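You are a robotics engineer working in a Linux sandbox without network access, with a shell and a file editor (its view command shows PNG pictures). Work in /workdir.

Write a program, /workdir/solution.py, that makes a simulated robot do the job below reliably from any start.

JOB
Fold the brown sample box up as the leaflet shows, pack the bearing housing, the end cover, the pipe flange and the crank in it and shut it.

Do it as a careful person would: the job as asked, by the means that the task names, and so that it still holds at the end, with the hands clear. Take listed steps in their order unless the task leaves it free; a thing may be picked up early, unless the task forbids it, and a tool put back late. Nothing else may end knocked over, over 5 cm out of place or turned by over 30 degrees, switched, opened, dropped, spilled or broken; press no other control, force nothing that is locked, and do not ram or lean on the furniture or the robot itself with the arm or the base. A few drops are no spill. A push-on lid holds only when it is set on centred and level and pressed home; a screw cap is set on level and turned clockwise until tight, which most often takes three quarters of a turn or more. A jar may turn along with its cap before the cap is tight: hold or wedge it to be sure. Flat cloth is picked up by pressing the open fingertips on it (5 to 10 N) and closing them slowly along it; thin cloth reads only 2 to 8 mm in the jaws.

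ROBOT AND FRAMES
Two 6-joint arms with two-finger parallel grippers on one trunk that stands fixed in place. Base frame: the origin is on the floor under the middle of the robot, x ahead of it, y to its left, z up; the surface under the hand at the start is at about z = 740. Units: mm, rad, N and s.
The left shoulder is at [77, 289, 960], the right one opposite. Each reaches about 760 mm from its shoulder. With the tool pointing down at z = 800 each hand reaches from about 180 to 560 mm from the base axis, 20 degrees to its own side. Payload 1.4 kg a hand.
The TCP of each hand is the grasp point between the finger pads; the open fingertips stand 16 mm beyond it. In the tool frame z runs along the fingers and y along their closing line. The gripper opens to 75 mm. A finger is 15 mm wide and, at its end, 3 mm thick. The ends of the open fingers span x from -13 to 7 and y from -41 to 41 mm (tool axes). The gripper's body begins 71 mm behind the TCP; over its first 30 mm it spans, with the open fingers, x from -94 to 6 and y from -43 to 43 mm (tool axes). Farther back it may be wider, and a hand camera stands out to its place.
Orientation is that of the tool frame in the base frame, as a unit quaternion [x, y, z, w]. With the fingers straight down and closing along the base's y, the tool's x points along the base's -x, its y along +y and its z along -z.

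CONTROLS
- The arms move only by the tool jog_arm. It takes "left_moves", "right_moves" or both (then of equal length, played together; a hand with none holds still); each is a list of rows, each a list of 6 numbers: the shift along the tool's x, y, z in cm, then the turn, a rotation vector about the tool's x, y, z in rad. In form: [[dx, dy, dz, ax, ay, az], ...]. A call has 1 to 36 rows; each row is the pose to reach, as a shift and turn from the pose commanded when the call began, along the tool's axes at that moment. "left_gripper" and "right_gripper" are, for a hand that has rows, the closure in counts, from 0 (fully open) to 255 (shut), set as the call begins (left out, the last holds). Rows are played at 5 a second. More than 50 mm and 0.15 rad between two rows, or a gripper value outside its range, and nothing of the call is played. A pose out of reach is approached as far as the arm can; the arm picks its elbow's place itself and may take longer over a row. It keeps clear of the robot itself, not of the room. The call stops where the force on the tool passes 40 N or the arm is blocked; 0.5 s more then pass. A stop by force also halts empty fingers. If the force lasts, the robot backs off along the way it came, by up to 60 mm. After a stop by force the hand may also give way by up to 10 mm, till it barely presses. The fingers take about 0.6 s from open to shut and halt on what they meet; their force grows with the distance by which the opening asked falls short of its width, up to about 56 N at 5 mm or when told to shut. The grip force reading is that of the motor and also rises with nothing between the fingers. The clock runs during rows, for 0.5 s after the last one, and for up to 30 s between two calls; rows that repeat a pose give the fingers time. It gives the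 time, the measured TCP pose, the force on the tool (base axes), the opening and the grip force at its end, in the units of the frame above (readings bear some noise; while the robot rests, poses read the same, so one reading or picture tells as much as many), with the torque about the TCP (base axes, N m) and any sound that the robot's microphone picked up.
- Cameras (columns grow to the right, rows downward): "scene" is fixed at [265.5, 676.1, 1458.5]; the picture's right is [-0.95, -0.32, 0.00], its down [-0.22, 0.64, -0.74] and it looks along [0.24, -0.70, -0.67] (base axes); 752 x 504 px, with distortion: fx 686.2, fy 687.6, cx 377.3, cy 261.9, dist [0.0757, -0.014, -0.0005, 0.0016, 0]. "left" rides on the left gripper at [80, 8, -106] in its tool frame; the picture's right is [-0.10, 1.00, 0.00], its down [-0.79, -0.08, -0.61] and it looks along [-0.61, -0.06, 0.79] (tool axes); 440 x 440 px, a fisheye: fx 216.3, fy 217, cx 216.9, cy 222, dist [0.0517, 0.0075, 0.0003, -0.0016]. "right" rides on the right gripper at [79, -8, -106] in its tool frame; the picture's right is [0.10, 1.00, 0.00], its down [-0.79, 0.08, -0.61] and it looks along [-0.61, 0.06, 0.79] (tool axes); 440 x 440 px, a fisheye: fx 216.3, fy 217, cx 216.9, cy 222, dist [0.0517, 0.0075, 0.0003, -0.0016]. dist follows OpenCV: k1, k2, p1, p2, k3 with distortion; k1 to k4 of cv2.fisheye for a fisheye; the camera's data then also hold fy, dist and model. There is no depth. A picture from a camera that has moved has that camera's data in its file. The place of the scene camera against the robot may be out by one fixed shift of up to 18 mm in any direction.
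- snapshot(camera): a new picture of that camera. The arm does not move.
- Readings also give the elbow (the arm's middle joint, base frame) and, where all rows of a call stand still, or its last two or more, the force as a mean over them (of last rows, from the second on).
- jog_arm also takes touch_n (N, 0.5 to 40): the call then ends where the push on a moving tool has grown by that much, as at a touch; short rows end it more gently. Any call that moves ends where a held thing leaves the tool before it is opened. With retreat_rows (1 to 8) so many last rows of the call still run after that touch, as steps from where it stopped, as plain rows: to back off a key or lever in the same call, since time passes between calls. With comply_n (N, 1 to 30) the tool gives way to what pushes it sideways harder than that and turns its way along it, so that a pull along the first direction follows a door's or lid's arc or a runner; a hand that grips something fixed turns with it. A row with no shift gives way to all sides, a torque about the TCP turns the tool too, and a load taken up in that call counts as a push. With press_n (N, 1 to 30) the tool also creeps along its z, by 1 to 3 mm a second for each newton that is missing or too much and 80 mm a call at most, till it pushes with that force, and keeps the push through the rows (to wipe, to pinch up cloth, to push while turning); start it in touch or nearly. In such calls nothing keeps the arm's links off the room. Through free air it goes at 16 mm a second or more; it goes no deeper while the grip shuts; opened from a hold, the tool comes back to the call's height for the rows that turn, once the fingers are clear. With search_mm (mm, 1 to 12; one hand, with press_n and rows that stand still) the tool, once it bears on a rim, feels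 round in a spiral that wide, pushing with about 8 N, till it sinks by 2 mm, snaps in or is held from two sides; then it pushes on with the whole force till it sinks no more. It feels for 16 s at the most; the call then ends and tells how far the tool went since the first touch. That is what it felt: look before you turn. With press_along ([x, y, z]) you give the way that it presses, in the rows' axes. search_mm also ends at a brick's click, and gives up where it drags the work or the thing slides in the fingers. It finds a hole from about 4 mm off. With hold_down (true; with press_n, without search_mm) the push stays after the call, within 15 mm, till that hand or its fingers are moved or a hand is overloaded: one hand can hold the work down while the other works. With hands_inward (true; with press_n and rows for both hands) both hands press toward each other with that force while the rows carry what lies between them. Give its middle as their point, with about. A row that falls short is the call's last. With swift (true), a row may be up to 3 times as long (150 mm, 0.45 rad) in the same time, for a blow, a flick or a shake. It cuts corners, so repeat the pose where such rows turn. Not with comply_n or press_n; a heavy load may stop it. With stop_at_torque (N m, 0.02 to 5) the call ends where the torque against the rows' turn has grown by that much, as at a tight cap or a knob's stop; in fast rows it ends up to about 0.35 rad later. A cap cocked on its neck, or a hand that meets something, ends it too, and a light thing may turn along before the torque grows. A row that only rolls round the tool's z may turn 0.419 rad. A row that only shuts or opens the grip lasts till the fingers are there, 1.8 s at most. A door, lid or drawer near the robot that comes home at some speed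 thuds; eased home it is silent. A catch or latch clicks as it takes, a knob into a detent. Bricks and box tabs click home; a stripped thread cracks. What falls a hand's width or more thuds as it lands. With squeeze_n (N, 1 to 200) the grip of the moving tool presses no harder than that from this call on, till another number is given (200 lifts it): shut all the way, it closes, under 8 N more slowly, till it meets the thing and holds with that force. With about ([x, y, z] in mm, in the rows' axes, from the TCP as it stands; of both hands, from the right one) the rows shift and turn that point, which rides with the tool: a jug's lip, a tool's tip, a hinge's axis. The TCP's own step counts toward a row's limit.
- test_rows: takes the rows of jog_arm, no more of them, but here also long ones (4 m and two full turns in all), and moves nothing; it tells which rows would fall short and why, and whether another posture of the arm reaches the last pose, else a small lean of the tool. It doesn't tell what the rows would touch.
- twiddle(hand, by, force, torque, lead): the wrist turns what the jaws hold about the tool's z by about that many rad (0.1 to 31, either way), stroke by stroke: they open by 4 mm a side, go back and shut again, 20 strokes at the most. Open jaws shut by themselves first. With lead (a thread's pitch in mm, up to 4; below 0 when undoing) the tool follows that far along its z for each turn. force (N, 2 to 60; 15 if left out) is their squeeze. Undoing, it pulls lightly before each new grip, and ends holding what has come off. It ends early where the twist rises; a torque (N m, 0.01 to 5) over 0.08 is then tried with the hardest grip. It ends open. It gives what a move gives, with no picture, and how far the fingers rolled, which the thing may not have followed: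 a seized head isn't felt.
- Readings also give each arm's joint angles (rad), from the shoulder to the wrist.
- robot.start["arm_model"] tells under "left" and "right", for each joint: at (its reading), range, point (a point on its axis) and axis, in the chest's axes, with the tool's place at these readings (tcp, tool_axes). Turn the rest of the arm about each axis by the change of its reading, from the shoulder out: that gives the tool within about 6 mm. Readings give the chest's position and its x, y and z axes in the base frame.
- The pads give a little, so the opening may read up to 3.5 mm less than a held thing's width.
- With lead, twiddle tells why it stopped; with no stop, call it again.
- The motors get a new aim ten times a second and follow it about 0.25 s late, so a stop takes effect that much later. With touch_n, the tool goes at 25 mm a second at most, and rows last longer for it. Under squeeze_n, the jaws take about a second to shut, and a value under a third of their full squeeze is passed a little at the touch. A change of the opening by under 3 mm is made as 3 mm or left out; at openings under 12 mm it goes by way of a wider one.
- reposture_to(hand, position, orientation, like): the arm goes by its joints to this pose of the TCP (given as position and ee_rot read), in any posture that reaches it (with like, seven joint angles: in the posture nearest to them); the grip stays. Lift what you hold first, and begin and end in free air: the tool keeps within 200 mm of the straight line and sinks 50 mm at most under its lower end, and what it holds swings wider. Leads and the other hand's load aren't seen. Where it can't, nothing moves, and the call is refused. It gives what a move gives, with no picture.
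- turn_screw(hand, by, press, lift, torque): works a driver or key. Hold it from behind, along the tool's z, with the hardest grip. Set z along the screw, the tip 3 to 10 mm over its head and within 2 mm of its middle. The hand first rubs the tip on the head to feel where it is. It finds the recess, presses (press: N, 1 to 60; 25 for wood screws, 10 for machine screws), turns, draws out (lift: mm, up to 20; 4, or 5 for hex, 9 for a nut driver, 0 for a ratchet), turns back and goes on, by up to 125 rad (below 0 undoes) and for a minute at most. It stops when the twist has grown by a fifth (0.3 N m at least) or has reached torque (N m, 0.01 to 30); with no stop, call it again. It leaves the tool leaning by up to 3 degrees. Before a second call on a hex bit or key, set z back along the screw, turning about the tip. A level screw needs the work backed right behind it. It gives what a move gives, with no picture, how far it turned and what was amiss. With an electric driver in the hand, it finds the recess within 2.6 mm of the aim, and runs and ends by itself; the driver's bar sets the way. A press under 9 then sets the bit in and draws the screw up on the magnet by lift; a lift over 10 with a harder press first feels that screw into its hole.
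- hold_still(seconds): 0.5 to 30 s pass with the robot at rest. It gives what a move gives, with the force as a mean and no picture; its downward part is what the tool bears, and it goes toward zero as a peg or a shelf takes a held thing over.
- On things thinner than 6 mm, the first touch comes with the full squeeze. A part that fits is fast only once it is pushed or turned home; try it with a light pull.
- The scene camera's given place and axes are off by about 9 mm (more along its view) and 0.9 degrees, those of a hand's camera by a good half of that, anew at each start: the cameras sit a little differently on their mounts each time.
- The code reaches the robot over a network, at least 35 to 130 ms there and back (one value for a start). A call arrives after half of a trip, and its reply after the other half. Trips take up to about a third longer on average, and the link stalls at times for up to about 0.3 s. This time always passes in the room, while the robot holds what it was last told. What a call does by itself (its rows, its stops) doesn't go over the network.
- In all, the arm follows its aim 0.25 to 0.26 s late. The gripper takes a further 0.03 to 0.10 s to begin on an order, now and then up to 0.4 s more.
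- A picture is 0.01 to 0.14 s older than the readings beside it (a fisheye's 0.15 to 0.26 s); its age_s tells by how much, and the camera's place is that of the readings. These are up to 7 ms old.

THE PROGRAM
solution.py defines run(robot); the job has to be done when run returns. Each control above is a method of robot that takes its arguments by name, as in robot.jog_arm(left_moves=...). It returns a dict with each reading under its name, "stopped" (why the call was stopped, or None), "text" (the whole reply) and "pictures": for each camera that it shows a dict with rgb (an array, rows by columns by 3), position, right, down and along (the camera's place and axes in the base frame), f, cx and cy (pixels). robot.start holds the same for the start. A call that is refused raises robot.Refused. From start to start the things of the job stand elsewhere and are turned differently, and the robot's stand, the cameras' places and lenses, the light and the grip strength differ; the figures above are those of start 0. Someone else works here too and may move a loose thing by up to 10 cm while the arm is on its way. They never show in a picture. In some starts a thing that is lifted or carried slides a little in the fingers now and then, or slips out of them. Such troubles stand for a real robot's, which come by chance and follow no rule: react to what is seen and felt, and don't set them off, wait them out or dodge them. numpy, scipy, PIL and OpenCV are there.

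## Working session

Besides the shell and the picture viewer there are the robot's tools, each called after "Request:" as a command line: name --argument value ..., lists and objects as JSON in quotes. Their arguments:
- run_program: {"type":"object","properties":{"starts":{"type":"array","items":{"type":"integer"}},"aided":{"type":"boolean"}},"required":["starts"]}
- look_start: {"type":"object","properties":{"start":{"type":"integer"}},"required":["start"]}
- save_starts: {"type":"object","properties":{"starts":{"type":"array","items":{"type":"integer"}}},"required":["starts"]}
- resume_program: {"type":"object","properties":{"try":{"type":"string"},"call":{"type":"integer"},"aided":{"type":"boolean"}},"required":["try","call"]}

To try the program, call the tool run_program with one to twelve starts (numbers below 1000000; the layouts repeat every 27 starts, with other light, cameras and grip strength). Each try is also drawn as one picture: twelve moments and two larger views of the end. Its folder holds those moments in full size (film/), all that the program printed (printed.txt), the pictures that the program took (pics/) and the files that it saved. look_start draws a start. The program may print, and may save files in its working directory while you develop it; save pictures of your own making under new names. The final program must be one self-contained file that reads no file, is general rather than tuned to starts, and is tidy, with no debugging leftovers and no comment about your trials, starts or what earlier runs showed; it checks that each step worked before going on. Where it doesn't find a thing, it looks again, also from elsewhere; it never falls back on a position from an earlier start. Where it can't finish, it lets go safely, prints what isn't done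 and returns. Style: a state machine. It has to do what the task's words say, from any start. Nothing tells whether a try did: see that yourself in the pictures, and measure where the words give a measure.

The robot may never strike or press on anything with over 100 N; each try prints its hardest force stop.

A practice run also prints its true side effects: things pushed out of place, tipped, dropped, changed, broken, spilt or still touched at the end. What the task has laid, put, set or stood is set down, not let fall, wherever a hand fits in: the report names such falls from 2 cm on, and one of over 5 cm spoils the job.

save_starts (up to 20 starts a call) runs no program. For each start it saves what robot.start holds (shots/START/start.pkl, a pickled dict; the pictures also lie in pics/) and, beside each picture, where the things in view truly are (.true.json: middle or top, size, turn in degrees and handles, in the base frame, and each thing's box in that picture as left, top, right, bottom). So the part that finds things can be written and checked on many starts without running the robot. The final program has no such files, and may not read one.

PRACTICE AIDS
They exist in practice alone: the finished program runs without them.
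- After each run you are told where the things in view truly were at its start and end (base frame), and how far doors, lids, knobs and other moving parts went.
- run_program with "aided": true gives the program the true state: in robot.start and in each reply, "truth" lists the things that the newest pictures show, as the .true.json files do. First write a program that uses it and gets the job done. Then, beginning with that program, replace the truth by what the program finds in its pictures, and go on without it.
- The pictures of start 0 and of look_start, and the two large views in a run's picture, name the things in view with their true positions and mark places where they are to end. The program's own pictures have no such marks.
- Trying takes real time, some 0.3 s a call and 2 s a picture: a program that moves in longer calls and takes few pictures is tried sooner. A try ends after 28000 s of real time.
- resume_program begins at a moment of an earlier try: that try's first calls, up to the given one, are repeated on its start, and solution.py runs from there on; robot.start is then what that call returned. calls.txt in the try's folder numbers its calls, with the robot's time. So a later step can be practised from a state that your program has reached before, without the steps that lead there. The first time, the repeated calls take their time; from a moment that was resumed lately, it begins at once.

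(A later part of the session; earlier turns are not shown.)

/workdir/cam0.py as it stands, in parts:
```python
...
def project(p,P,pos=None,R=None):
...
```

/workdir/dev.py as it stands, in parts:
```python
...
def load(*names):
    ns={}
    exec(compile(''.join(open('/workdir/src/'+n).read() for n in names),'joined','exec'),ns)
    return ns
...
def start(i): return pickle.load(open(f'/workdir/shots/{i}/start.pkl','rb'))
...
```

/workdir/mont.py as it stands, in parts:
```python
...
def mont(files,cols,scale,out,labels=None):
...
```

```bash
cd /workdir && cat dev.py cam0.py fit0.py kin2.py mont.py lg.py; cat src/x_cal.py src/x_lib.py; ls shots/0 shots/0/pics; cat shots/0/pics/000_left.json; ls runs/004_start3/pics | head -50
```

```text
import sys,glob,pickle,json,os
sys.path.insert(0,'/workdir')
import numpy as np,cv2
np.set_printoptions(precision=2,suppress=True,linewidth=220)
def load(*names):
    ns={}
    exec(compile(''.join(open('/workdir/src/'+n).read() for n in names),'joined','exec'),ns)
    return ns
def loadpic(f):
    p=json.load(open(f.replace('.png','.json')));p['rgb']=cv2.imread(f)[...,::-1].copy();return p
def start(i): return pickle.load(open(f'/workdir/shots/{i}/start.pkl','rb'))
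def rundir(n): return glob.glob(f'/workdir/runs/{n:03d}_*')[0]
import numpy as np,cv2,pickle,json
from scipy.spatial.transform import Rotation as Rot
def project(p,P,pos=None,R=None):
    if R is None: R=np.array([p['right'],p['down'],p['along']])
    if pos is None: pos=np.array(p['position'])
    Q=(np.asarray(P,float)-pos)@R.T
    d=p['dist']
    if p['model']=='fisheye':
        r=np.hypot(Q[...,0],Q[...,1])+1e-9; th=np.arctan2(r,Q[...,2]); t2=th*th
        s=th*(1+t2*(d[0]+t2*(d[1]+t2*(d[2]+t2*d[3]))))/r
        x,y=Q[...,0]*s,Q[...,1]*s
    else:
        a,b=Q[...,0]/Q[...,2],Q[...,1]/Q[...,2]; r2=a*a+b*b
        k=1+r2*(d[0]+r2*(d[1]+r2*d[4]))
        x=a*k+2*d[2]*a*b+d[3]*(r2+2*a*a); y=b*k+d[2]*(r2+2*b*b)+2*d[3]*a*b
    return np.stack([p['f']*x+p['cx'],p['fy']*y+p['cy']],-1)
def truth(i):
    T={}
    for c in ['scene','left','right']:
        for t in json.load(open(f'shots/{i}/pics/000_{c}.true.json'))['things']: T[t['name']]=t
    return T
def rect(p,c,yaw,s=3,z=742.7,xr=(-160,160),yr=(-190,320),**k):
    xs=np.arange(xr[0],xr[1],1/s);ys=np.arange(yr[1],yr[0],-1/s)
    X,Y=np.meshgrid(xs,ys);a=np.radians(yaw)
    P=np.stack([c[0]+X*np.cos(a)-Y*np.sin(a),c[1]+X*np.sin(a)+Y*np.cos(a),X*0+z],-1)
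    uv=project(p,P,**k).astype(np.float32)
    return cv2.remap(p['rgb'][...,::-1],uv[...,0],uv[...,1],cv2.INTER_CUBIC)
from cam0 import *
from scipy.optimize import least_squares
from scipy.ndimage import map_coordinates,gaussian_filter
import glob,os
np.set_printoptions(precision=1,suppress=True,linewidth=200)
HALF=[(0,291),(77,291),(88.5,259),(93,259),(93,252),(123.5,240),(123.5,159),(117,144),(107,130),(93,121.5),None,(99.5,120),(126,120),(134,103),(134,74),None,(135.5,73),(135.5,-73),None,(134,-74),(134,-106),(126,-124),(99.5,-124),None,(93.5,-125),(92,-159),(71,-159),None,(70,-162),(38,-162),None,(36,-159),(0,-159)]
def samples(H=HALF,step=5):
    P=[];N=[];I=[]
    for k,(a,b) in enumerate(zip(H,H[1:])):
        if a is None or b is None: continue
        a,b=np.array(a,float),np.array(b,float);L=np.linalg.norm(b-a)
        if L<9: continue
        t=(b-a)/L;n=np.array([-t[1],t[0]])
        for s in np.linspace(3,L-3,max(2,int(L/step))):
            for m in(1,-1):
                P.append((a+s*t)*[m,1]);N.append(n*[m,1]);I.append(k)
    return np.array(P),np.array(N),np.array(I)
def loadpic(f):
    p=json.load(open(f.replace('.png','.json')));p['rgb']=cv2.imread(f)[...,::-1].copy();return p
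def fitcam(p,c,yaw,H=HALF,th=2.8):
    P,N,I=samples(H);Rb=Rot.from_euler('z',yaw,degrees=True).as_matrix()
    R0=np.array([p['right'],p['down'],p['along']])@Rb;u,_,v=np.linalg.svd(R0);R0=u@v
    t0=Rb.T@(np.array(p['position'])-[c[0],c[1],740])
    rgb=p['rgb'].astype(float);br=rgb[...,0]-rgb[...,2];lum=rgb.mean(-1)
    x=np.zeros(6)
    def cam(x): return t0+x[:3],R0@Rot.from_rotvec(x[3:]/200).as_matrix().T
    for W in [24,16,10,6,4,3,3]:
        t,R=cam(x)
        z=np.where(((t[:2]-P)*N).sum(1)>0,0.0,th)
        z=z*0+th
        Q=np.c_[P,z];uv=project(p,Q,t,R)
        T=np.c_[-N[:,1],N[:,0],0*z];d=project(p,Q+T,t,R)-uv;d/=np.linalg.norm(d,axis=1)[:,None]
        n=np.c_[d[:,1],-d[:,0]];n*=np.sign(((project(p,Q+np.c_[N,0*z],t,R)-uv)*n).sum(1))[:,None]
        s=np.arange(-W-3,W+3.01,0.25);S=uv[:,None]+s[None,:,None]*n[:,None]
        B=map_coordinates(br,[S[...,1],S[...,0]],order=1);Lm=map_coordinates(lum,[S[...,1],S[...,0]],order=1)
        B=gaussian_filter(B,(0,2));G=B[:,:-8]-B[:,8:];G[:,:8]=0;G[:,-8:]=0
        k=G.argmax(1);i=np.arange(len(k));kk=np.clip(k+4,12,len(s)-13)
        ok=(G[i,k]>12)&(Lm[i,kk+12]>62)&(B[i,kk+12]<12)
        off=s[k+4];tgt=uv+off[:,None]*n
        def res(x):
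            t,R=cam(x);return np.r_[((project(p,Q[ok],t,R)-tgt[ok])*n[ok]).sum(1),x*0.02]
        x=least_squares(res,x,loss='cauchy',f_scale=max(0.4,W/8)).x
    t,R=cam(x);r=res(x)[:-6]
    scale=np.abs(((project(p,Q+np.c_[N,0*z],t,R)-uv)*n).sum(1))
    return dict(pos=Rb@t+[c[0],c[1],740],R=R@Rb.T,r=r,I=I[ok],rmm=-r/np.maximum(scale[ok],.2),P=P[ok],N=N[ok],facing=(((t[:2]-P)*N).sum(1)/t[2])[ok],sc=scale[ok])
if __name__=='__main__':
    out=[];c=(411.3,-25.2);yaw=-82.6;ims=[]
    for f in sorted(glob.glob('runs/004_start3/pics/*.png')):
        p=loadpic(f);F=fitcam(p,c,yaw);R0=np.array([p['right'],p['down'],p['along']])
        print(f[-13:],len(F['r']),np.median(abs(F['r'])).round(2),F['pos']-p['position'],np.degrees(Rot.from_matrix(F['R'].T@R0).as_rotvec()))
        out.append((f,F))
        im=rect(p,c,yaw,s=3,pos=F['pos'],R=F['R']).astype(float)
        if 'scene' not in f: ims.append(im)
    pickle.dump(out,open('v/fit.pkl','wb'))
    A=np.array(ims);w=(A.mean(-1)>62)[...,None]*1.0
    M=(A*w).sum(0)/np.maximum(w.sum(0),1)
    cv2.imwrite('v/avg.png',M)
from kin0 import *
L=pickle.load(open('runs/004_start3/log.pkl','rb'));F=dict(pickle.load(open('v/fit.pkl','rb')))
def se3(x):
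    T=np.eye(4);T[:3,:3]=rv(np.radians(x[3:]));T[:3,3]=x[:3];return T
cal={}
for h in('left','right'):
    m=s0['arm_model'][h];fs=[f for f in F if h in f][1:]
    es=[(i,e) for i,e in enumerate(L) if e['name']=='snapshot' and e['args']['camera']==h]
    D=[]
    for f,(i,e) in zip(fs,es):
        if '017' in f: continue
        p=loadpic(f);q=e['q'][h][J];M=e['meas'][h]
        C=np.eye(4);u,_,v=np.linalg.svd(np.array([p['right'],p['down'],p['along']]).T);C[:3,:3]=u@v;C[:3,3]=p['position']
        X=np.linalg.inv(M)@C
        Ct=np.eye(4);Ct[:3,:3]=F[f]['R'].T;Ct[:3,3]=F[f]['pos'];Tt=Ct@np.linalg.inv(X)
        T,ax,pt=fk(m,q,True)
        com=T[:3,3]+T[:3,:3]@[-40,0,-120];g=np.einsum('ij,ij->i',np.cross(com-pt,[0,0,-1]),ax)
        D.append((q,Tt,g,np.sign(q-L[i-2]['q'][h][J]),M@np.linalg.inv(T)))
    et=[e for e in L if e['n']==(40 if h=='left' else 88)][0]
    for name,use in[('no base',['mv']),('base',['mv','base']),('base+touch',['mv','base','touch'])]:
        def res(x,pr=False):
            out=[];B=se3(np.r_[x[12:15]*('base' in use),0,0,0])
            for q,Tt,g,mv,E in D:
                dq=x[:6]+x[15:21]*mv
                T=B@E@fk(m,q+np.radians(dq))@se3(x[6:12])
                out.append(np.r_[T[:3,3]-Tt[:3,3],100*Rot.from_matrix(T[:3,:3]@Tt[:3,:3].T).as_rotvec()])
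            out=np.array(out)
            tz=(B@fk(m,et['q'][h][J]+np.radians(x[:6]))@[0,0,16,1])[2]-742.8
            if pr: return out,tz
            return np.r_[out.ravel(),x[:6]/4,x[6:9]/5,x[9:12]/0.7,x[12:15]/10,x[15:21]/0.3,tz*2*('touch' in use)]
        x=least_squares(res,np.zeros(21)).x;r,tz=res(x,True)
        np.set_printoptions(precision=2)
        print(h,name,'rms',r.std(0),'touch',round(tz,1),'\n   off',x[:6],'mount',x[6:12],'base',x[12:15],'mv',x[15:])
    cal[h]=dict(off=x[:6].round(2).tolist(),mount=x[6:12].round(2).tolist(),base=x[12:15].round(2).tolist())
print(cal)
import sys,cv2,numpy as np
def mont(files,cols,scale,out,labels=None):
    ims=[cv2.imread(f) if isinstance(f,str) else f for f in files]
    ims=[cv2.resize(i,None,fx=scale,fy=scale,interpolation=cv2.INTER_AREA if scale<1 else cv2.INTER_CUBIC) for i in ims]
    h=max(i.shape[0] for i in ims);w=max(i.shape[1] for i in ims)
    rows=(len(ims)+cols-1)//cols
    M=np.zeros((rows*h,cols*w,3),np.uint8)
    for k,i in enumerate(ims):
        r,c=divmod(k,cols); M[r*h:r*h+i.shape[0],c*w:c*w+i.shape[1]]=i
        if labels: cv2.putText(M,str(labels[k]),(c*w+4,r*h+16),0,0.55,(0,255,255),2)
    cv2.imwrite(out,M)
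from dev import *
def show(run,a,b,hand):
    ns=load('a_core.py','b_box.py','c_ops.py'); 
    L=pickle.load(open(rundir(run)+'/log.pkl','rb'))
    import re
    src=open('src/x_dev.py').read(); CAL=eval(re.search(r"CAL=(.*)",src)[1])
    st=start(3); h=ns['Hand'](hand,st); h.offsets=np.radians(CAL[hand]['off']);h.shift=np.array(CAL[hand]['base'])
    for i in range(a,min(b,len(L))):
        l=L[i]; h.q=l['q'][hand];h.sent_q=l['sent'][hand]
        print(i+1,l['name'],'tip',ns['apply'](h.pose,ns['TIP']).round(1),'aim',ns['apply'](h.aim,ns['TIP']).round(1),'F',h.push().round(1),l['r'].get(hand+'_gripper_width'),l['r'].get('stopped'))
if __name__=='__main__': show(int(sys.argv[1]),int(sys.argv[2]),int(sys.argv[3]),sys.argv[4])
def run(robot):
    b=Bot(robot)
    rng=np.random.default_rng(1)
    tr={t['name']:t for t in robot.start['truth']}
    c=np.array(tr['brown sample box']['centre'])
    for h,o,sg in(('left','right',1),('right','left',-1)):
        b.reset(o,pose([280,-sg*400,950],DOWN))
        b.reset(h,pose([330,sg*150,930],DOWN))
        b.show(h)
        for i in range(14):
            p=np.array([c[0]+rng.uniform(-110,70),c[1]+sg*rng.uniform(-20,150),rng.uniform(790,920)])
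            R=rv(np.radians([rng.uniform(-25,25),rng.uniform(-25,10),0]))@Rz(-sg*rng.uniform(-30,90))@DOWN
            b.move(**{h:pose(p,R),h+'_gripper':[0,255][i%2]},tail=2)
            b.show(h)
            b.snap(h)
            if i%3==0: b.snap('scene')
        b.reset(h,pose([380,sg*30,800],DOWN))
        for z in [775,765,760,755,750,745,740,735,730,740,750]:
            b.move(**{h:pose([380,sg*30,z],DOWN),h+'_gripper':255},step=5,tail=2);b.show(h,'press')
        b.move(**{h:pose([380,sg*30,900],DOWN)})
    b.save()
import numpy as np, pickle, time, cv2
from scipy.spatial.transform import Rotation as Rot
np.set_printoptions(precision=1,suppress=True,linewidth=200)
def pose(p,R):
    T=np.eye(4);T[:3,:3]=R;T[:3,3]=p;return T
def rv(v): return Rot.from_rotvec(v).as_matrix()
def logr(R): return Rot.from_matrix(R).as_rotvec()
def Rz(d): return rv([0,0,np.radians(d)])
def Ry(d): return rv([0,np.radians(d),0])
def Rx(d): return rv([np.radians(d),0,0])
DOWN=np.diag([-1.,1,-1])
def between(A,B,s): return pose(A[:3,3]+s*(B[:3,3]-A[:3,3]),A[:3,:3]@rv(s*logr(A[:3,:3].T@B[:3,:3])))
def dist(A,B): return np.linalg.norm(A[:3,3]-B[:3,3]),np.linalg.norm(logr(A[:3,:3].T@B[:3,:3]))
class Bot:
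    def __init__(s,robot):
        s.r=robot;s.log=[];s.n=0;s.meas={};s.q={};s.take(robot.start)
        s.cmd={h:s.meas[h].copy() for h in('left','right')}
    def take(s,r):
        s.last=r
        for h in('left','right'):
            s.meas[h]=pose(r[h+'_position'],Rot.from_quat(r[h+'_ee_rot']).as_matrix());s.q[h]=np.array(r[h+'_joint angles'])
    def call(s,name,**k):
        r=getattr(s.r,name)(**k);s.n+=1
        if 'clock' in r: s.take(r)
        s.log.append(dict(n=s.n,name=name,args=k,r={a:b for a,b in r.items() if a!='pictures'},meas={h:T.copy() for h,T in s.meas.items()},q=dict(s.q),cmd={h:T.copy() for h,T in s.cmd.items()},last={a:b for a,b in s.last.items() if a not in('pictures','truth','arm_model')}))
        return r
    def save(s): pickle.dump(s.log,open('log.pkl','wb'))
    def snap(s,c):
        return s.call('snapshot',camera=c)
    def reset(s,h,T):
        s.cmd[h]=T.copy()
        return s.call('reposture_to',hand=h,position=T[:3,3].tolist(),orientation=Rot.from_matrix(T[:3,:3]).as_quat().tolist())
    def move(s,left=None,right=None,step=30,astep=0.12,tail=0,**k):
        W={h:([w] if isinstance(w,np.ndarray) else list(w)) for h,w in(('left',left),('right',right)) if w is not None}
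        n=max(len(w) for w in W.values())
        for h in W: W[h]=[s.cmd[h]]+W[h]+[W[h][-1]]*(n-len(W[h]))
        rows={h:[] for h in W}
        for i in range(n):
            m=max(1,*[int(np.ceil(max(dist(w[i],w[i+1])[0]/step,dist(w[i],w[i+1])[1]/astep)-1e-6)) for w in W.values()])
            for h,w in W.items(): rows[h]+=[between(w[i],w[i+1],(j+1)/m) for j in range(m)]
        for h in W: rows[h]+=[rows[h][-1]]*tail
        N=len(rows[h])
        for a in range(0,N,36):
            args=dict(k);c0=dict(s.cmd)
            for h in W:
                inv=np.linalg.inv(s.cmd[h])
                args[h+'_moves']=[np.r_[(inv@T)[:3,3]/10,logr((inv@T)[:3,:3])].tolist() for T in rows[h][a:a+36]]
                s.cmd[h]=rows[h][a:a+36][-1]
            r=s.call('jog_arm',**args)
            if r['stopped']:
                print('STOP',s.n,r['stopped'])
                for h in W:
                    path=[c0[h]]+rows[h][a:a+36];best=None
                    for A,B in zip(path,path[1:]):
                        for t in np.linspace(0,1,21):
                            T=between(A,B,t);d=dist(T,s.meas[h]);d=d[0]+100*d[1]
                            if best is None or d<best[0]: best=(d,T)
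                    s.cmd[h]=best[1]
                s.log[-1]['cmd']={h:T.copy() for h,T in s.cmd.items()}
                break
        return r
    def show(s,h,tag=''):
        m,c=s.meas[h],s.cmd[h]
        print(s.n,tag,h[0],'pos',m[:3,3],'m-c',m[:3,3]-c[:3,3],np.degrees(logr(m[:3,:3]@c[:3,:3].T)),'F',s.last.get(h+'_mean force',s.last[h+'_contact_force']))
shots/0:
pics
start.pkl

shots/0/pics:
000_left.json
000_left.png
000_left.true.json
000_right.json
000_right.png
000_right.true.json
000_scene.json
000_scene.png
000_scene.true.json
{"position": [236.1, 119.7, 1058.2], "right": [0.0975, 0.9953, 0.0045], "down": [0.788, -0.0799, 0.6105], "along": [0.608, -0.0561, -0.792], "f": 216.3, "cx": 216.9, "cy": 222.0, "fy": 217.0, "dist": [0.0517, 0.0075, 0.0003, -0.0016], "model": "fisheye", "age_s": 0.222}000_left.json
000_left.png
000_right.json
000_right.png
000_scene.json
000_scene.png
004_left.json
004_left.png
005_scene.json
005_scene.png
007_left.json
007_left.png
009_left.json
009_left.png
012_left.json
012_left.png
013_scene.json
013_scene.png
015_left.json
015_left.png
017_left.json
017_left.png
020_left.json
020_left.png
021_scene.json
021_scene.png
023_left.json
023_left.png
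025_left.json
025_left.png
028_left.json
028_left.png
029_scene.json
029_scene.png
031_left.json
031_left.png
033_left.json
033_left.png
036_left.json
036_left.png
037_scene.json
037_scene.png
039_left.json
039_left.png
060_right.json
060_right.png
061_scene.json
061_scene.png
063_right.json
063_right.png
```

```bash
cd /workdir && cat runs/052_start3/dbg.txt; ls runs/052_start3/pics; cat st1.py st2.py; python3 - <<'E'
import json
t=json.load(open('/workdir/shots/0/pics/000_scene.true.json'))
print(type(t))
for x in (t if isinstance(t,list) else t.get('things',t)): print(x)
E
```

```text
wings done 375
377 pinned r [-49. -15.  -0.]  F [  0.4  -0.3 -22.1] w0 g40 | LS=90 I=97 F=89 T=82 LB=88 RS=90 RB=79 LW=55 | [535. -13.] 83.7 
381 gripped l [ 97. 217.  13.]  F [ 0.1  0.1 -0.4] w3 g8 | RW=74 FL=102 | [535. -13.] 84.0 
382 pulled l [ 95. 206.  52.]  F [ 1.6 -0.1  4.1] w4 g5 | RW=78 L=4 B=12 | [535. -13.] 83.7 
383 pulled l [ 95. 167. 102.]  F [ 0.6 -0.4  2.8] w4 g7 | RW=82 L=8 B=34 RB=82 | [536. -13.] 83.3 
384 pulled l [ 95. 113. 131.]  F [ 0.1 -1.7 -0.4] w3 g4 | RW=88 B=58 RB=86 | [536. -13.] 83.3 
385 pulled l [ 97.  79. 135.]  F [-0.1 -4.5 -4.2] w4 g8 | RW=84 FL=110 B=72 RB=88 | [536. -13.] 83.3 
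387 lowered l [ 95. 155. 109.]  F [-0.8  0.4 -0.1] w4 g7 | RW=82 FL=103 L=4 B=40 RB=83 | [536. -13.] 83.3 
389 released l [104. 153. 150.]  F [-0.  -0.1  1.6] w36 g0 | RW=51 B=30 L=-1 RS=88 | [525. -19.] 81.2 
393 raised l [379. 293. 125.]  F [ 0.1  0.4 -1. ] w36 g0 | RB=81 | [525. -19.] 81.2 
goto 116.53062771813757 8.841391846651838
carry right 13
398 carried r [-96.  32.  26.]  F [-0.1  0.4 -0.2] w2 g23 |  | [418.  -0.] 89.3 1
400 released r [-98.  38.  50.]  F [-0.  -0.   2.2] w26 g0 |  | [418.  -0.] 89.3 
goto 7.876868273269466 0.6700918874298307
at S4 405
407 down l [185. 159.  11.]  F [ 0.1  0.  -1.4] w60 g0 |  | [418.  -0.] 89.2 
bearing housing w 30.9 30.9 [ 0.2 -0.1  4.1] [ 0.1 -0.6 -1.7]
410 up l [188. 162.  66.]  F [-0.1 -0.2  4.1] w31 g23 |  | [418.  -0.] 89.2 
411 over l [45. 29. 69.]  F [-0.1  0.3 -0.5] w31 g23 |  | [418.  -0.] 89.3 
412 set l [43. 26. 12.]  F [-0.3  0.2 -1.3] w31 g23 |  | [418.  -0.] 89.3 
416 down l [279. -12.  12.]  F [-0.3 -0.  -1.1] w60 g0 |  | [418.  -0.] 89.3 
end cover w 31.8 31.8 [0.  0.3 2.2] [ 0.5 -0.3 -1.7]
419 up l [279.  -9.  65.]  F [ 0.3 -0.   2.2] w32 g23 |  | [418.  -0.] 89.3 
421 over l [ 42. -30.  69.]  F [ 0.  -0.1 -0.2] w32 g22 |  | [418.  -0.] 89.3 
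422 set l [ 42. -28.  13.]  F [-0.  -0.6 -1.7] w32 g23 |  | [418.  -0.] 89.3 
428 down r [-293.  -46.   13.]  F [-0.2 -0.1 -1.5] w60 g0 |  | [418.  -0.] 89.4 
pipe flange w 25.2 25.2 [-0.2  0.1  2.7] [-0.1 -0.6 -1.3]
431 up r [-293.  -41.   63.]  F [0.1 0.2 2.7] w25 g23 |  | [418.  -0.] 89.4 
432 over r [-42. -29.  68.]  F [-0.   0.2  0.2] w25 g22 |  | [418.  -0.] 89.3 
433 set r [-43. -28.  14.]  F [ 0.4  0.1 -1.7] w25 g22 |  | [418.  -0.] 89.3 
437 down r [-246.  104.   11.]  F [-0.   0.1 -0.9] w60 g0 |  | [418.  -0.] 89.3 
crank w 24.5 24.5 [-0.1  0.1  2.8] [ 0.6  0.4 -1.7]
440 up r [-247.  105.   66.]  F [0.1 0.1 2.8] w24 g22 |  | [418.  -0.] 89.3 
441 over r [-55.  26.  68.]  F [-0.   0.   0.1] w24 g23 |  | [418.  -0.] 89.3 
442 set r [-55.  29.  12.]  F [ 0.2 -0.  -1. ] w24 g23 |  | [418.  -0.] 89.3 
packed 448
450 pinched l [ 90. 193.  89.]  F [-6.   0.2 -1.3] w0 g39 | RW=94 LW=98 | [418.  -0.] 89.1 
450 pinched r [-91. 193.  86.]  F [ 4.9 -0.1  1.4] w0 g40 |  | [418.  -0.] 89.1 
452 slope 46 l [ 90. 166. 116.]  F [-5.  -0.2  1.5] w0 g39 | RW=97 L=1 RB=84 B=44 | [417.  -0.] 88.9 
452 slope 46 r [-91. 166. 115.]  F [ 4.4 -0.4  3. ] w0 g40 |  | [417.  -0.] 88.9 
454 slope 63 l [ 91. 133. 136.]  F [-5.2 -0.4  0.6] w0 g39 | L=4 RB=86 B=57 | [417.  -0.] 89.1 
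454 slope 63 r [-91. 133. 136.]  F [ 4.8 -0.5  1.3] w0 g40 |  | [417.  -0.] 89.1 
456 slope 80 l [ 92.  98. 144.]  F [-5.2 -0.9 -1.3] w0 g39 | L=9 RB=87 B=67 | [418.  -0.] 89.1 
456 slope 80 r [-91.  97. 144.]  F [ 4.9 -0.9 -0.3] w0 g40 |  | [418.  -0.] 89.1 
458 slope 98 l [ 91.  57. 138.]  F [-4.8 -0.4 -1.7] w0 g39 | RW=96 LW=97 L=12 RB=88 LB=89 B=81 | [418.  -0.] 88.8 
458 slope 98 r [-91.  55. 136.]  F [ 4.3 -0.3 -0.3] w0 g40 |  | [418.  -0.] 88.8 
460 slope 115 l [ 90.  25. 124.]  F [-4.8 -0.1 -1.6] w0 g39 | L=16 RB=90 LB=90 B=91 | [418.   0.] 88.7 
460 slope 115 r [-90.  24. 124.]  F [ 4.4  0.1 -0.7] w0 g40 |  | [418.   0.] 88.7 
462 slope 132 l [ 89.   4. 103.]  F [-4.6 -0.2 -1.4] w0 g39 | RW=98 LW=98 L=32 | [418.   0.] 88.8 
462 slope 132 r [-90.   2. 102.]  F [ 4.3  0.2 -0.4] w0 g40 |  | [418.   0.] 88.8 
464 slope 149 l [ 89. -13.  79.]  F [-5.1 -0.2 -1.8] w0 g39 | L=46 | [418.   0.] 88.8 
464 slope 149 r [-89. -14.  78.]  F [ 4.2  0.4 -0.8] w0 g40 |  | [418.   0.] 88.8 
466 slope 166 l [ 88. -27.  51.]  F [-5.3  0.2 -2.3] w0 g38 | RW=93 LW=92 L=60 | [416.   0.] 88.5 
466 slope 166 r [-89. -29.  50.]  F [ 4.9  0.6 -1.7] w0 g40 |  | [416.   0.] 88.5 
468 let go r [-110.  -24.  101.]  F [-1.  -0.1  2.4] w0 g40 | RW=85 LW=87 | [416.  -0.] 88.8 
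471 free l [111. -23. 104.]  F [ 0.6 -0.1  1.2] w0 g40 |  | [416.  -0.] 88.8 
474 press 1 l [ 33. -58.  48.]  F [-0.6  0.6 -2.7] w0 g39 | L=87 RW=87 | [403.  -1.] 90.1 
476 press 5 l [ 33. -58.  39.]  F [-0.3  1.  -4. ] w0 g38 | L=90 | [403.  -1.] 90.1 
478 press 12 l [ 33. -59.  33.]  F [-0.1  0.8 -9.1] w0 g39 | FL=104 L=92 RS=89 | [403.  -1.] 90.1 
481 off l [ 31. -55. 103.]  F [-0.1  0.4 -0.2] w0 g39 | FL=103 | [403.  -1.] 90.0 
486 end l [201. 152. 126.]  F [-0.3  0.1 -2.3] w0 g38 |  | [403.  -1.] 90.0 
433_right.json
433_right.png
434_scene.json
434_scene.png
451_scene.json
451_scene.png
452_left.json
452_left.png
453_right.json
453_right.png
454_scene.json
454_scene.png
462_scene.json
462_scene.png
463_scene.json
463_scene.png
464_left.json
464_left.png
465_right.json
465_right.png
487_scene.json
487_scene.png
508_scene.json
508_scene.png
509_left.json
509_left.png
510_right.json
510_right.png
514_scene.json
514_scene.png
516_scene.json
516_scene.png
518_scene.json
518_scene.png
520_scene.json
520_scene.png
522_scene.json
522_scene.png
524_scene.json
524_scene.png
526_scene.json
526_scene.png
528_scene.json
528_scene.png
530_scene.json
530_scene.png
531_scene.json
531_scene.png
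533_scene.json
533_scene.png
536_scene.json
536_scene.png
538_scene.json
538_scene.png
540_scene.json
540_scene.png
543_scene.json
543_scene.png
546_scene.json
546_scene.png
547_left.json
547_left.png
548_right.json
548_right.png
from dev import *
ns=load('a_core.py','b_box.py','c_ops.py');globals().update({k:v for k,v in ns.items() if not k.startswith('__')})
st=start(3);H={n:Hand(n,st) for n in SIDES};L,R=H['left'],H['right']
def E(h,f):
    try: return h.ease(f())
    except Trouble: return -1
def lift_e(h,box,name,along=0):
    fr=box.hinge(name);w=PANELS[name].width
    def ps(way):
        f=fingertip(way,w)
        return [h.pressing(across(fr,(4,along,1.4),l,way,f),vec(0,0,-21),f) for l in (-4,32)]+[across(fr,(4,along,60),0,way,f)]
    return max(E(h,lambda:ps(way)) for way in (1,-1))
def sweep_e(h,box,name,along=0,lean=-30,w=None):
    fr=box.hinge(name);w=w or PANELS[name].width
    def ps(way):
        f=fingertip(-way,24)
        return [across(fr,(-w-10,along,30),lean,way,f),across(fr,(-w-10,along,0),lean,way,f),h.pressing(across(fr,(0,along,w-8),lean,way,f),fr[:3,0]*6,f),h.pressing(across(fr,(22,along,8),lean,way,f),vec(0,0,-12),f)]
    return max(E(h,lambda:ps(way)) for way in (1,-1))
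def hold_e(h,point,toward):
    fr=pose(point,rot_z(heading(toward)))
    return max(E(h,lambda:[across(fr,(0,0,50),-8,way),h.pressing(across(fr,(0,0,0),-8,way),vec(0,0,-22))]) for way in (1,-1))
def op(h,box,name,hp,along=0,lean=-30):
    o=R if h is L else L
    return min(lift_e(h,box,name,along),sweep_e(h,box,name,along,lean),hold_e(o,box.point(*hp,CARD),-box.hinge(name)[:3,0]))
if __name__=='__main__':
  for yaw in (20,35,50,65):
    print('yaw',yaw,'rows lid y; cols lid x 340,370,400; LW(r) RW(l) flap(l)')
    for Y in (90,50,10,-30):
        row=[]
        for X in (340,370,400):
            r=rot_z(yaw);box=Box(pose(vec(X,Y,740)-r@vec(0,187,0),r))
            row.append(''.join(f'{100*e:5.0f}' for e in (op(R,box,'left wing',(68,190)),op(L,box,'right wing',(-68,190)),op(L,box,'flap',(0,138)))))
        print(f'{Y:5d}',' | '.join(row))
from st1 import *
for xc in (500,535):
    box=Box(pose((xc,-10,740),rot_z(85)));name='right wing'
    r=pointing_down(175)
    e=[]
    for s in (0,30,60,90):
        b=box.bent({"back wall": s, "lid": s / 12, name: 90});p=apply(b.frame(name),(108,215,1.4));e.append([L.ease([pose(p-rot_y(l)@r@(TIP-(3,0,6)),rot_y(l)@r)]) for l in (0,-10,-20)])
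    print(xc,np.round(e,2).tolist())
    for yb in (30,10,-10):
        row=[]
        for fa in (-110,-90):
          for ln in (0,12):
            r=rot_x(ln)@rot_y(-10)@pointing_down(fa);t=pose(box.point(-72,yb,3)-r@TIP,r)
            row.append(E(R,lambda:[R.pressing(t,vec(0,0,-10)),shifted(t,(0,0,65))]))
        print(yb,np.round(row,2))
<class 'dict'>
{'name': 'brown sample box', 'centre': [490.0, -25.0, 741.0], 'size': [193.0, 153.0, 3.0], 'yaw': -12.0, 'tilt': 0, 'foot_top_z': [740.0, 743.0], 'box': [298, 230, 461, 337]}
{'name': 'bearing housing', 'centre': [252.0, 84.0, 751.0], 'size': [48.0, 48.0, 23.0], 'yaw': -4.0, 'tilt': 0, 'foot_top_z': [740.0, 763.0], 'box': [509, 354, 548, 390]}
{'name': 'brown sample box inside', 'top': [491.0, -23.0, 743.0], 'size': [166.0, 116.0], 'yaw': -12.0}
{'name': 'end cover', 'centre': [369.0, 235.0, 751.0], 'size': [45.0, 45.0, 22.0], 'yaw': -147.0, 'tilt': 0, 'foot_top_z': [740.0, 762.0], 'box': [386, 421, 432, 465]}
{'name': 'pipe flange', 'centre': [335.0, -271.0, 752.0], 'size': [65.0, 43.0, 24.0], 'yaw': 144.0, 'tilt': 0, 'foot_top_z': [740.0, 764.0], 'box': [513, 190, 529, 216]}
{'name': 'crank', 'centre': [207.0, -166.0, 751.0], 'size': [63.0, 30.0, 23.0], 'yaw': 96.0, 'tilt': 0, 'foot_top_z': [740.0, 763.0], 'box': [574, 238, 595, 275]}
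{'name': 'brown sample box left back ear', 'centre': [396.0, 92.0, 741.0], 'handles': [[407.0, 106.0, 741.0]], 'moves': 'turns', 'axis': [0.98, -0.2, 0.0], 'pivot': [391.0, 70.0, 741.0], 'now': 0.0, 'shut_open': [90.0, 0.0], 'box': [400, 335, 439, 366]}
{'name': 'brown sample box left front ear', 'centre': [357.0, -97.0, 741.0], 'handles': [[362.0, -117.0, 741.0]], 'moves': 'turns', 'axis': [-0.98, 0.2, 0.0], 'pivot': [361.0, -73.0, 741.0], 'now': 0.0, 'shut_open': [90.0, 0.0], 'box': [462, 268, 471, 276]}
{'name': 'brown sample box left side', 'centre': [377.0, -2.0, 741.0], 'moves': 'turns', 'axis': [0.2, 0.98, 0.0], 'pivot': [396.0, -6.0, 741.0], 'now': 0.0, 'shut_open': [90.0, 0.0], 'box': [414, 272, 481, 346]}
{'name': 'brown sample box left lid wing', 'centre': [424.0, 182.0, 741.0], 'handles': [[418.0, 192.0, 741.0]], 'moves': 'turns', 'axis': [0.2, 0.98, 0.0], 'pivot': [438.0, 177.0, 741.0], 'now': 0.0, 'shut_open': [90.0, 0.0], 'box': [343, 357, 403, 433]}
{'name': 'brown sample box inner wall', 'centre': [462.0, -164.0, 741.0], 'handles': [[460.0, -175.0, 741.0]], 'moves': 'turns', 'axis': [-0.98, 0.2, 0.0], 'pivot': [466.0, -145.0, 741.0], 'now': 0.0, 'shut_open': [90.0, 0.0], 'box': [368, 203, 423, 228]}
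{'name': 'brown sample box wall top', 'centre': [466.0, -142.0, 741.0], 'moves': 'turns', 'axis': [-0.98, 0.2, 0.0], 'pivot': [467.0, -138.0, 741.0], 'now': 0.0, 'shut_open': [90.0, 0.0], 'box': [367, 215, 405, 231]}
{'name': 'brown sample box front wall', 'centre': [471.0, -119.0, 741.0], 'moves': 'turns', 'axis': [-0.98, 0.2, 0.0], 'pivot': [475.0, -100.0, 741.0], 'now': -0.0, 'shut_open': [90.0, 0.0], 'box': [353, 216, 465, 271]}
{'name': 'brown sample box back wall', 'centre': [510.0, 69.0, 741.0], 'moves': 'turns', 'axis': [0.98, -0.2, 0.0], 'pivot': [506.0, 50.0, 741.0], 'now': -0.0, 'shut_open': [90.0, 0.0], 'box': [282, 286, 414, 356]}
{'name': 'brown sample box lid', 'centre': [528.0, 158.0, 741.0], 'moves': 'turns', 'axis': [0.98, -0.2, 0.0], 'pivot': [514.0, 88.0, 741.0], 'now': 0.0, 'shut_open': [90.0, 0.0], 'box': [218, 304, 397, 434]}
{'name': 'brown sample box right front ear', 'centre': [584.0, -144.0, 741.0], 'handles': [[577.0, -161.0, 741.0]], 'moves': 'turns', 'axis': [-0.98, 0.2, 0.0], 'pivot': [590.0, -120.0, 741.0], 'now': 0.0, 'shut_open': [90.0, 0.0], 'box': [332, 209, 366, 230]}
```

```bash
cd /workdir && python3 - <<'E'
from mont import *
fs=[f'shots/{i}/pics/000_{c}.png' for i in (0,1,5,11,13,20) for c in ('left','right')]
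mont(fs,4,0.9,'v/m.png',[f[6:8]+f[-9:-4] for f in fs])
E
```

```text
(no output)
```

View /workdir/v/m.png

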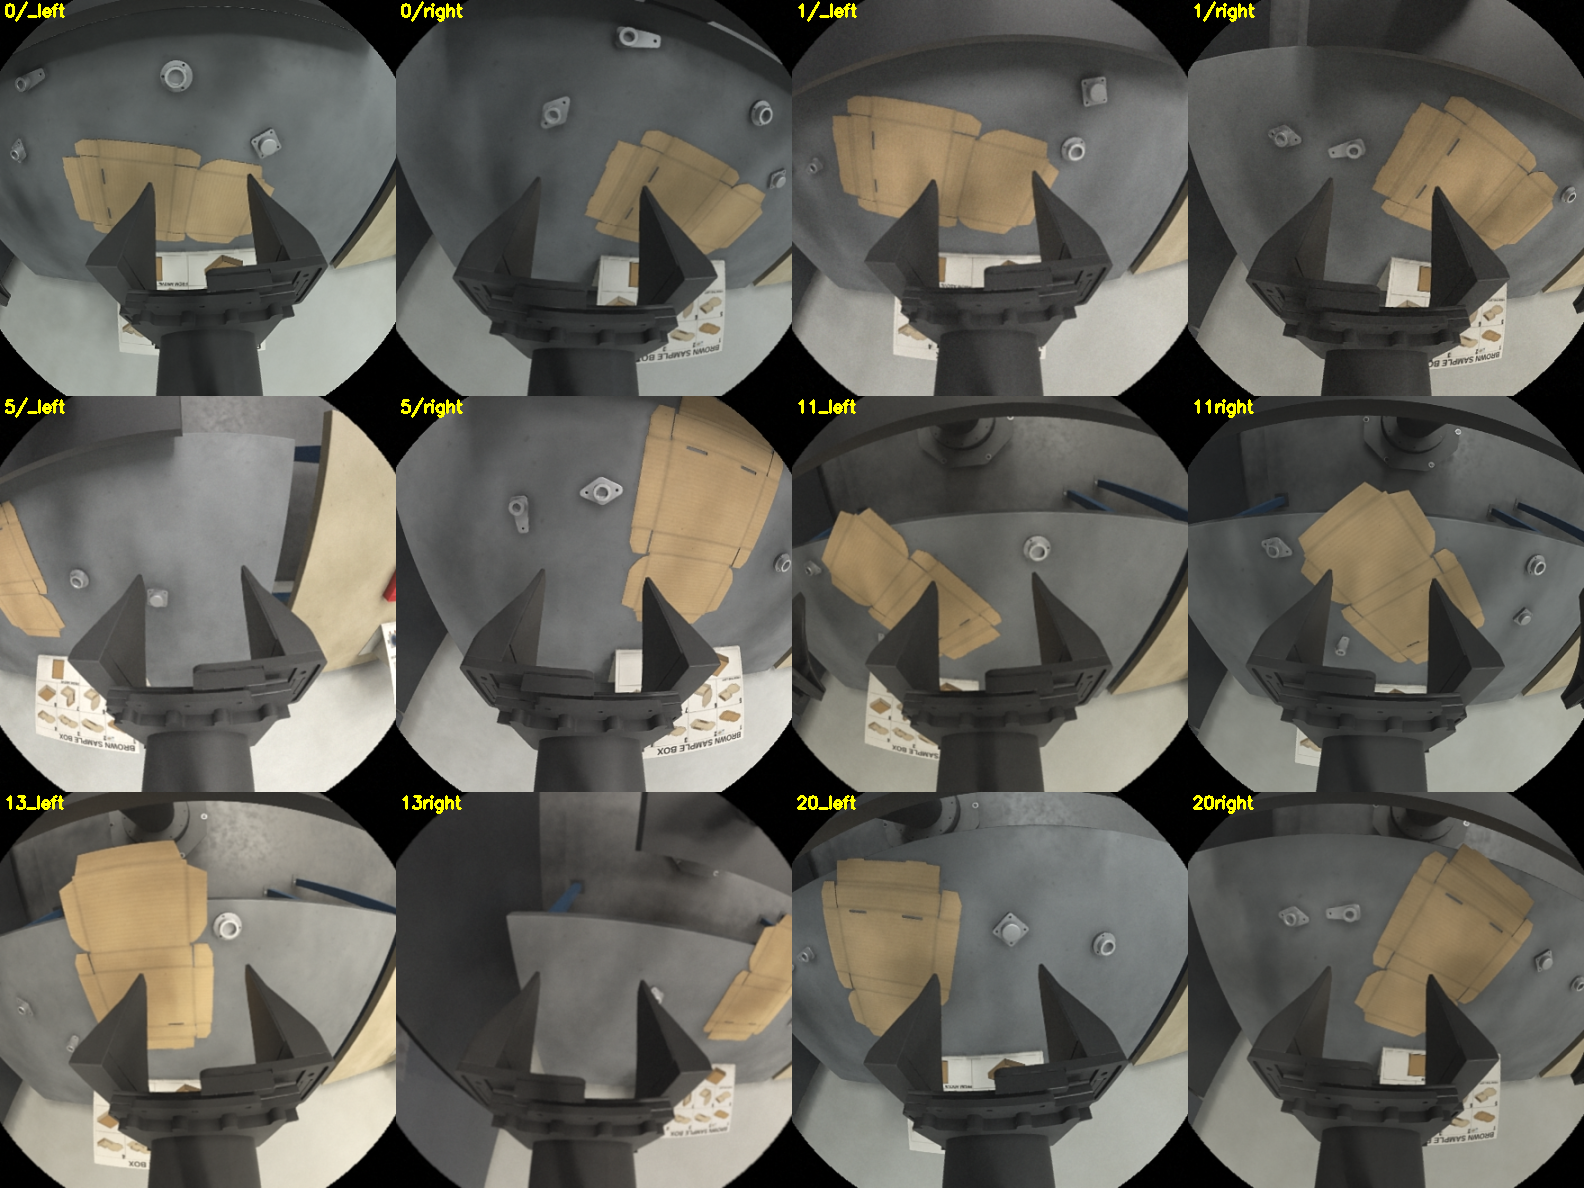

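```bash
cd /workdir && ls runs/051_start3/pics | grep -v scene | grep png | tr '\n' ' '; echo; ls runs/040_start3/pics | grep -v scene | grep png | tr '\n' ' '; echo;  ls runs/030_start3/pics | grep -v scene | grep png | tr '\n' ' '; python3 - <<'E'
from mont import *
import glob
fs=[f for f in sorted(glob.glob('runs/052_start3/pics/*.png')) if 'scene' not in f][-8:]
mont(fs,4,0.9,'v/m.png',[f[-13:-4] for f in fs])
E
cat runs/040_start3/../../src/e1_r52.txt | head -3
```

```text
400_right.png 415_left.png 416_right.png 429_left.png 430_right.png 446_left.png 447_right.png 458_left.png 459_right.png 502_left.png 503_right.png 
216_left.png 273_left.png 345_left.png 346_right.png 385_left.png 386_right.png 
196_right.png 208_right.png def goto(g,f,x,y,yaw,walls,pivot=(0,0)):
    t=pose((x,y,740),rot_z(yaw))
    for k in range(4):
```

View /workdir/v/m.png

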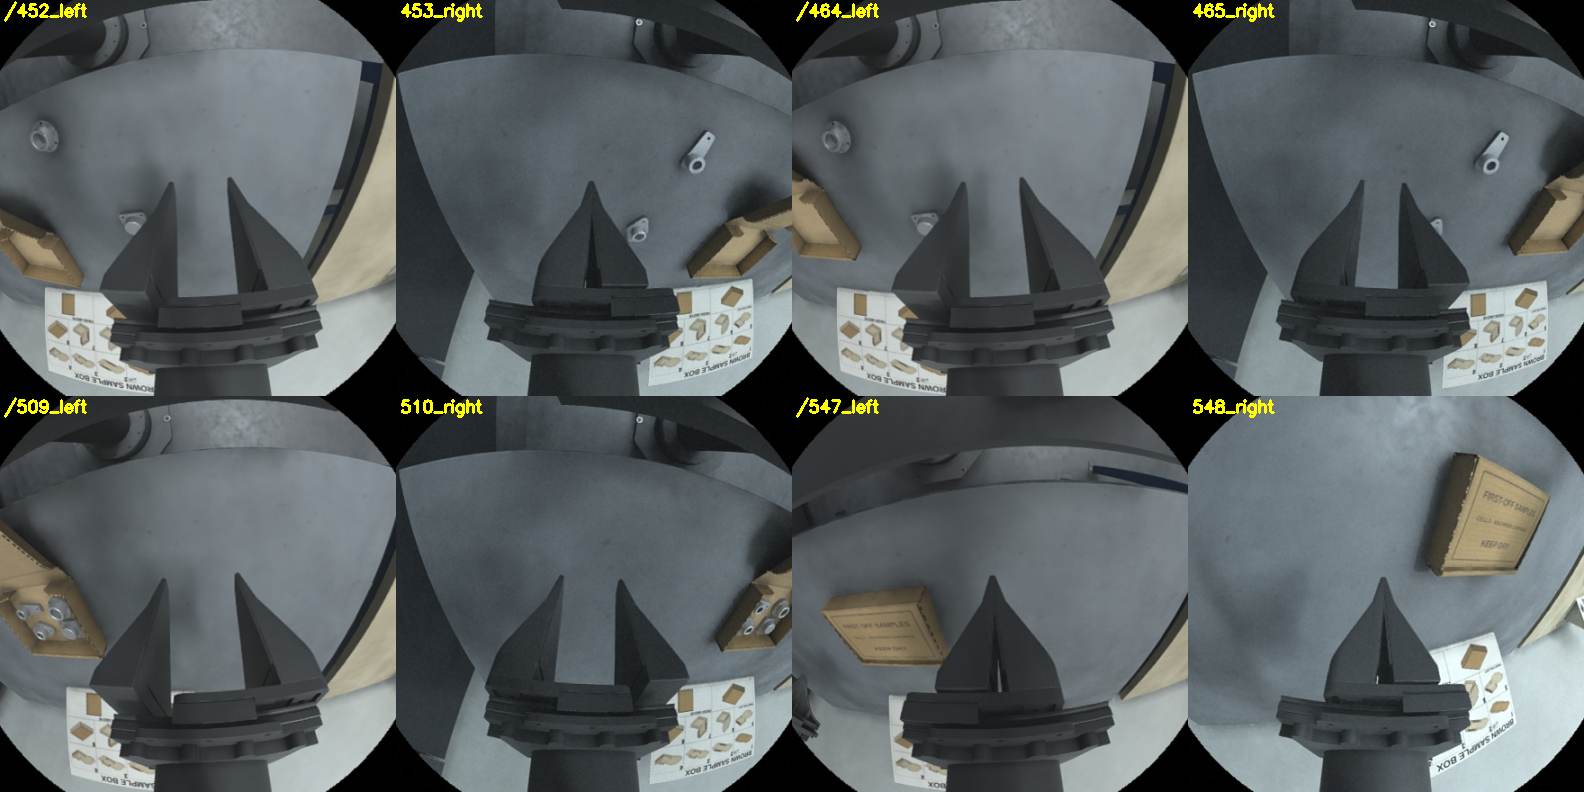

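```bash
cd /workdir && python3 - <<'E'
from cam0 import *
from mont import mont
from dev import start
ims=[]
xs=np.arange(950,50,-4.);ys=np.arange(650,-650,-4.)
Y,X=np.meshgrid(ys,xs)
for i in range(27):
    p=start(i)['pictures']['scene']
    uv=project(p,np.stack([X,Y,X*0+740],-1)).astype(np.float32)
    im=cv2.remap(p['rgb'][...,::-1],uv[...,0],uv[...,1],cv2.INTER_LINEAR).copy()
    for x,y in((390,400),(390,-400),(480,420),(480,-420),(340,130),(340,-130),(660,0)):
        cv2.circle(im,(int((650-y)/4),int((950-x)/4)),4,(0,0,255),1)
    ims.append(im)
mont(ims,5,1,'v/m.png',list(range(27)))
E
```

```text
(no output)
```

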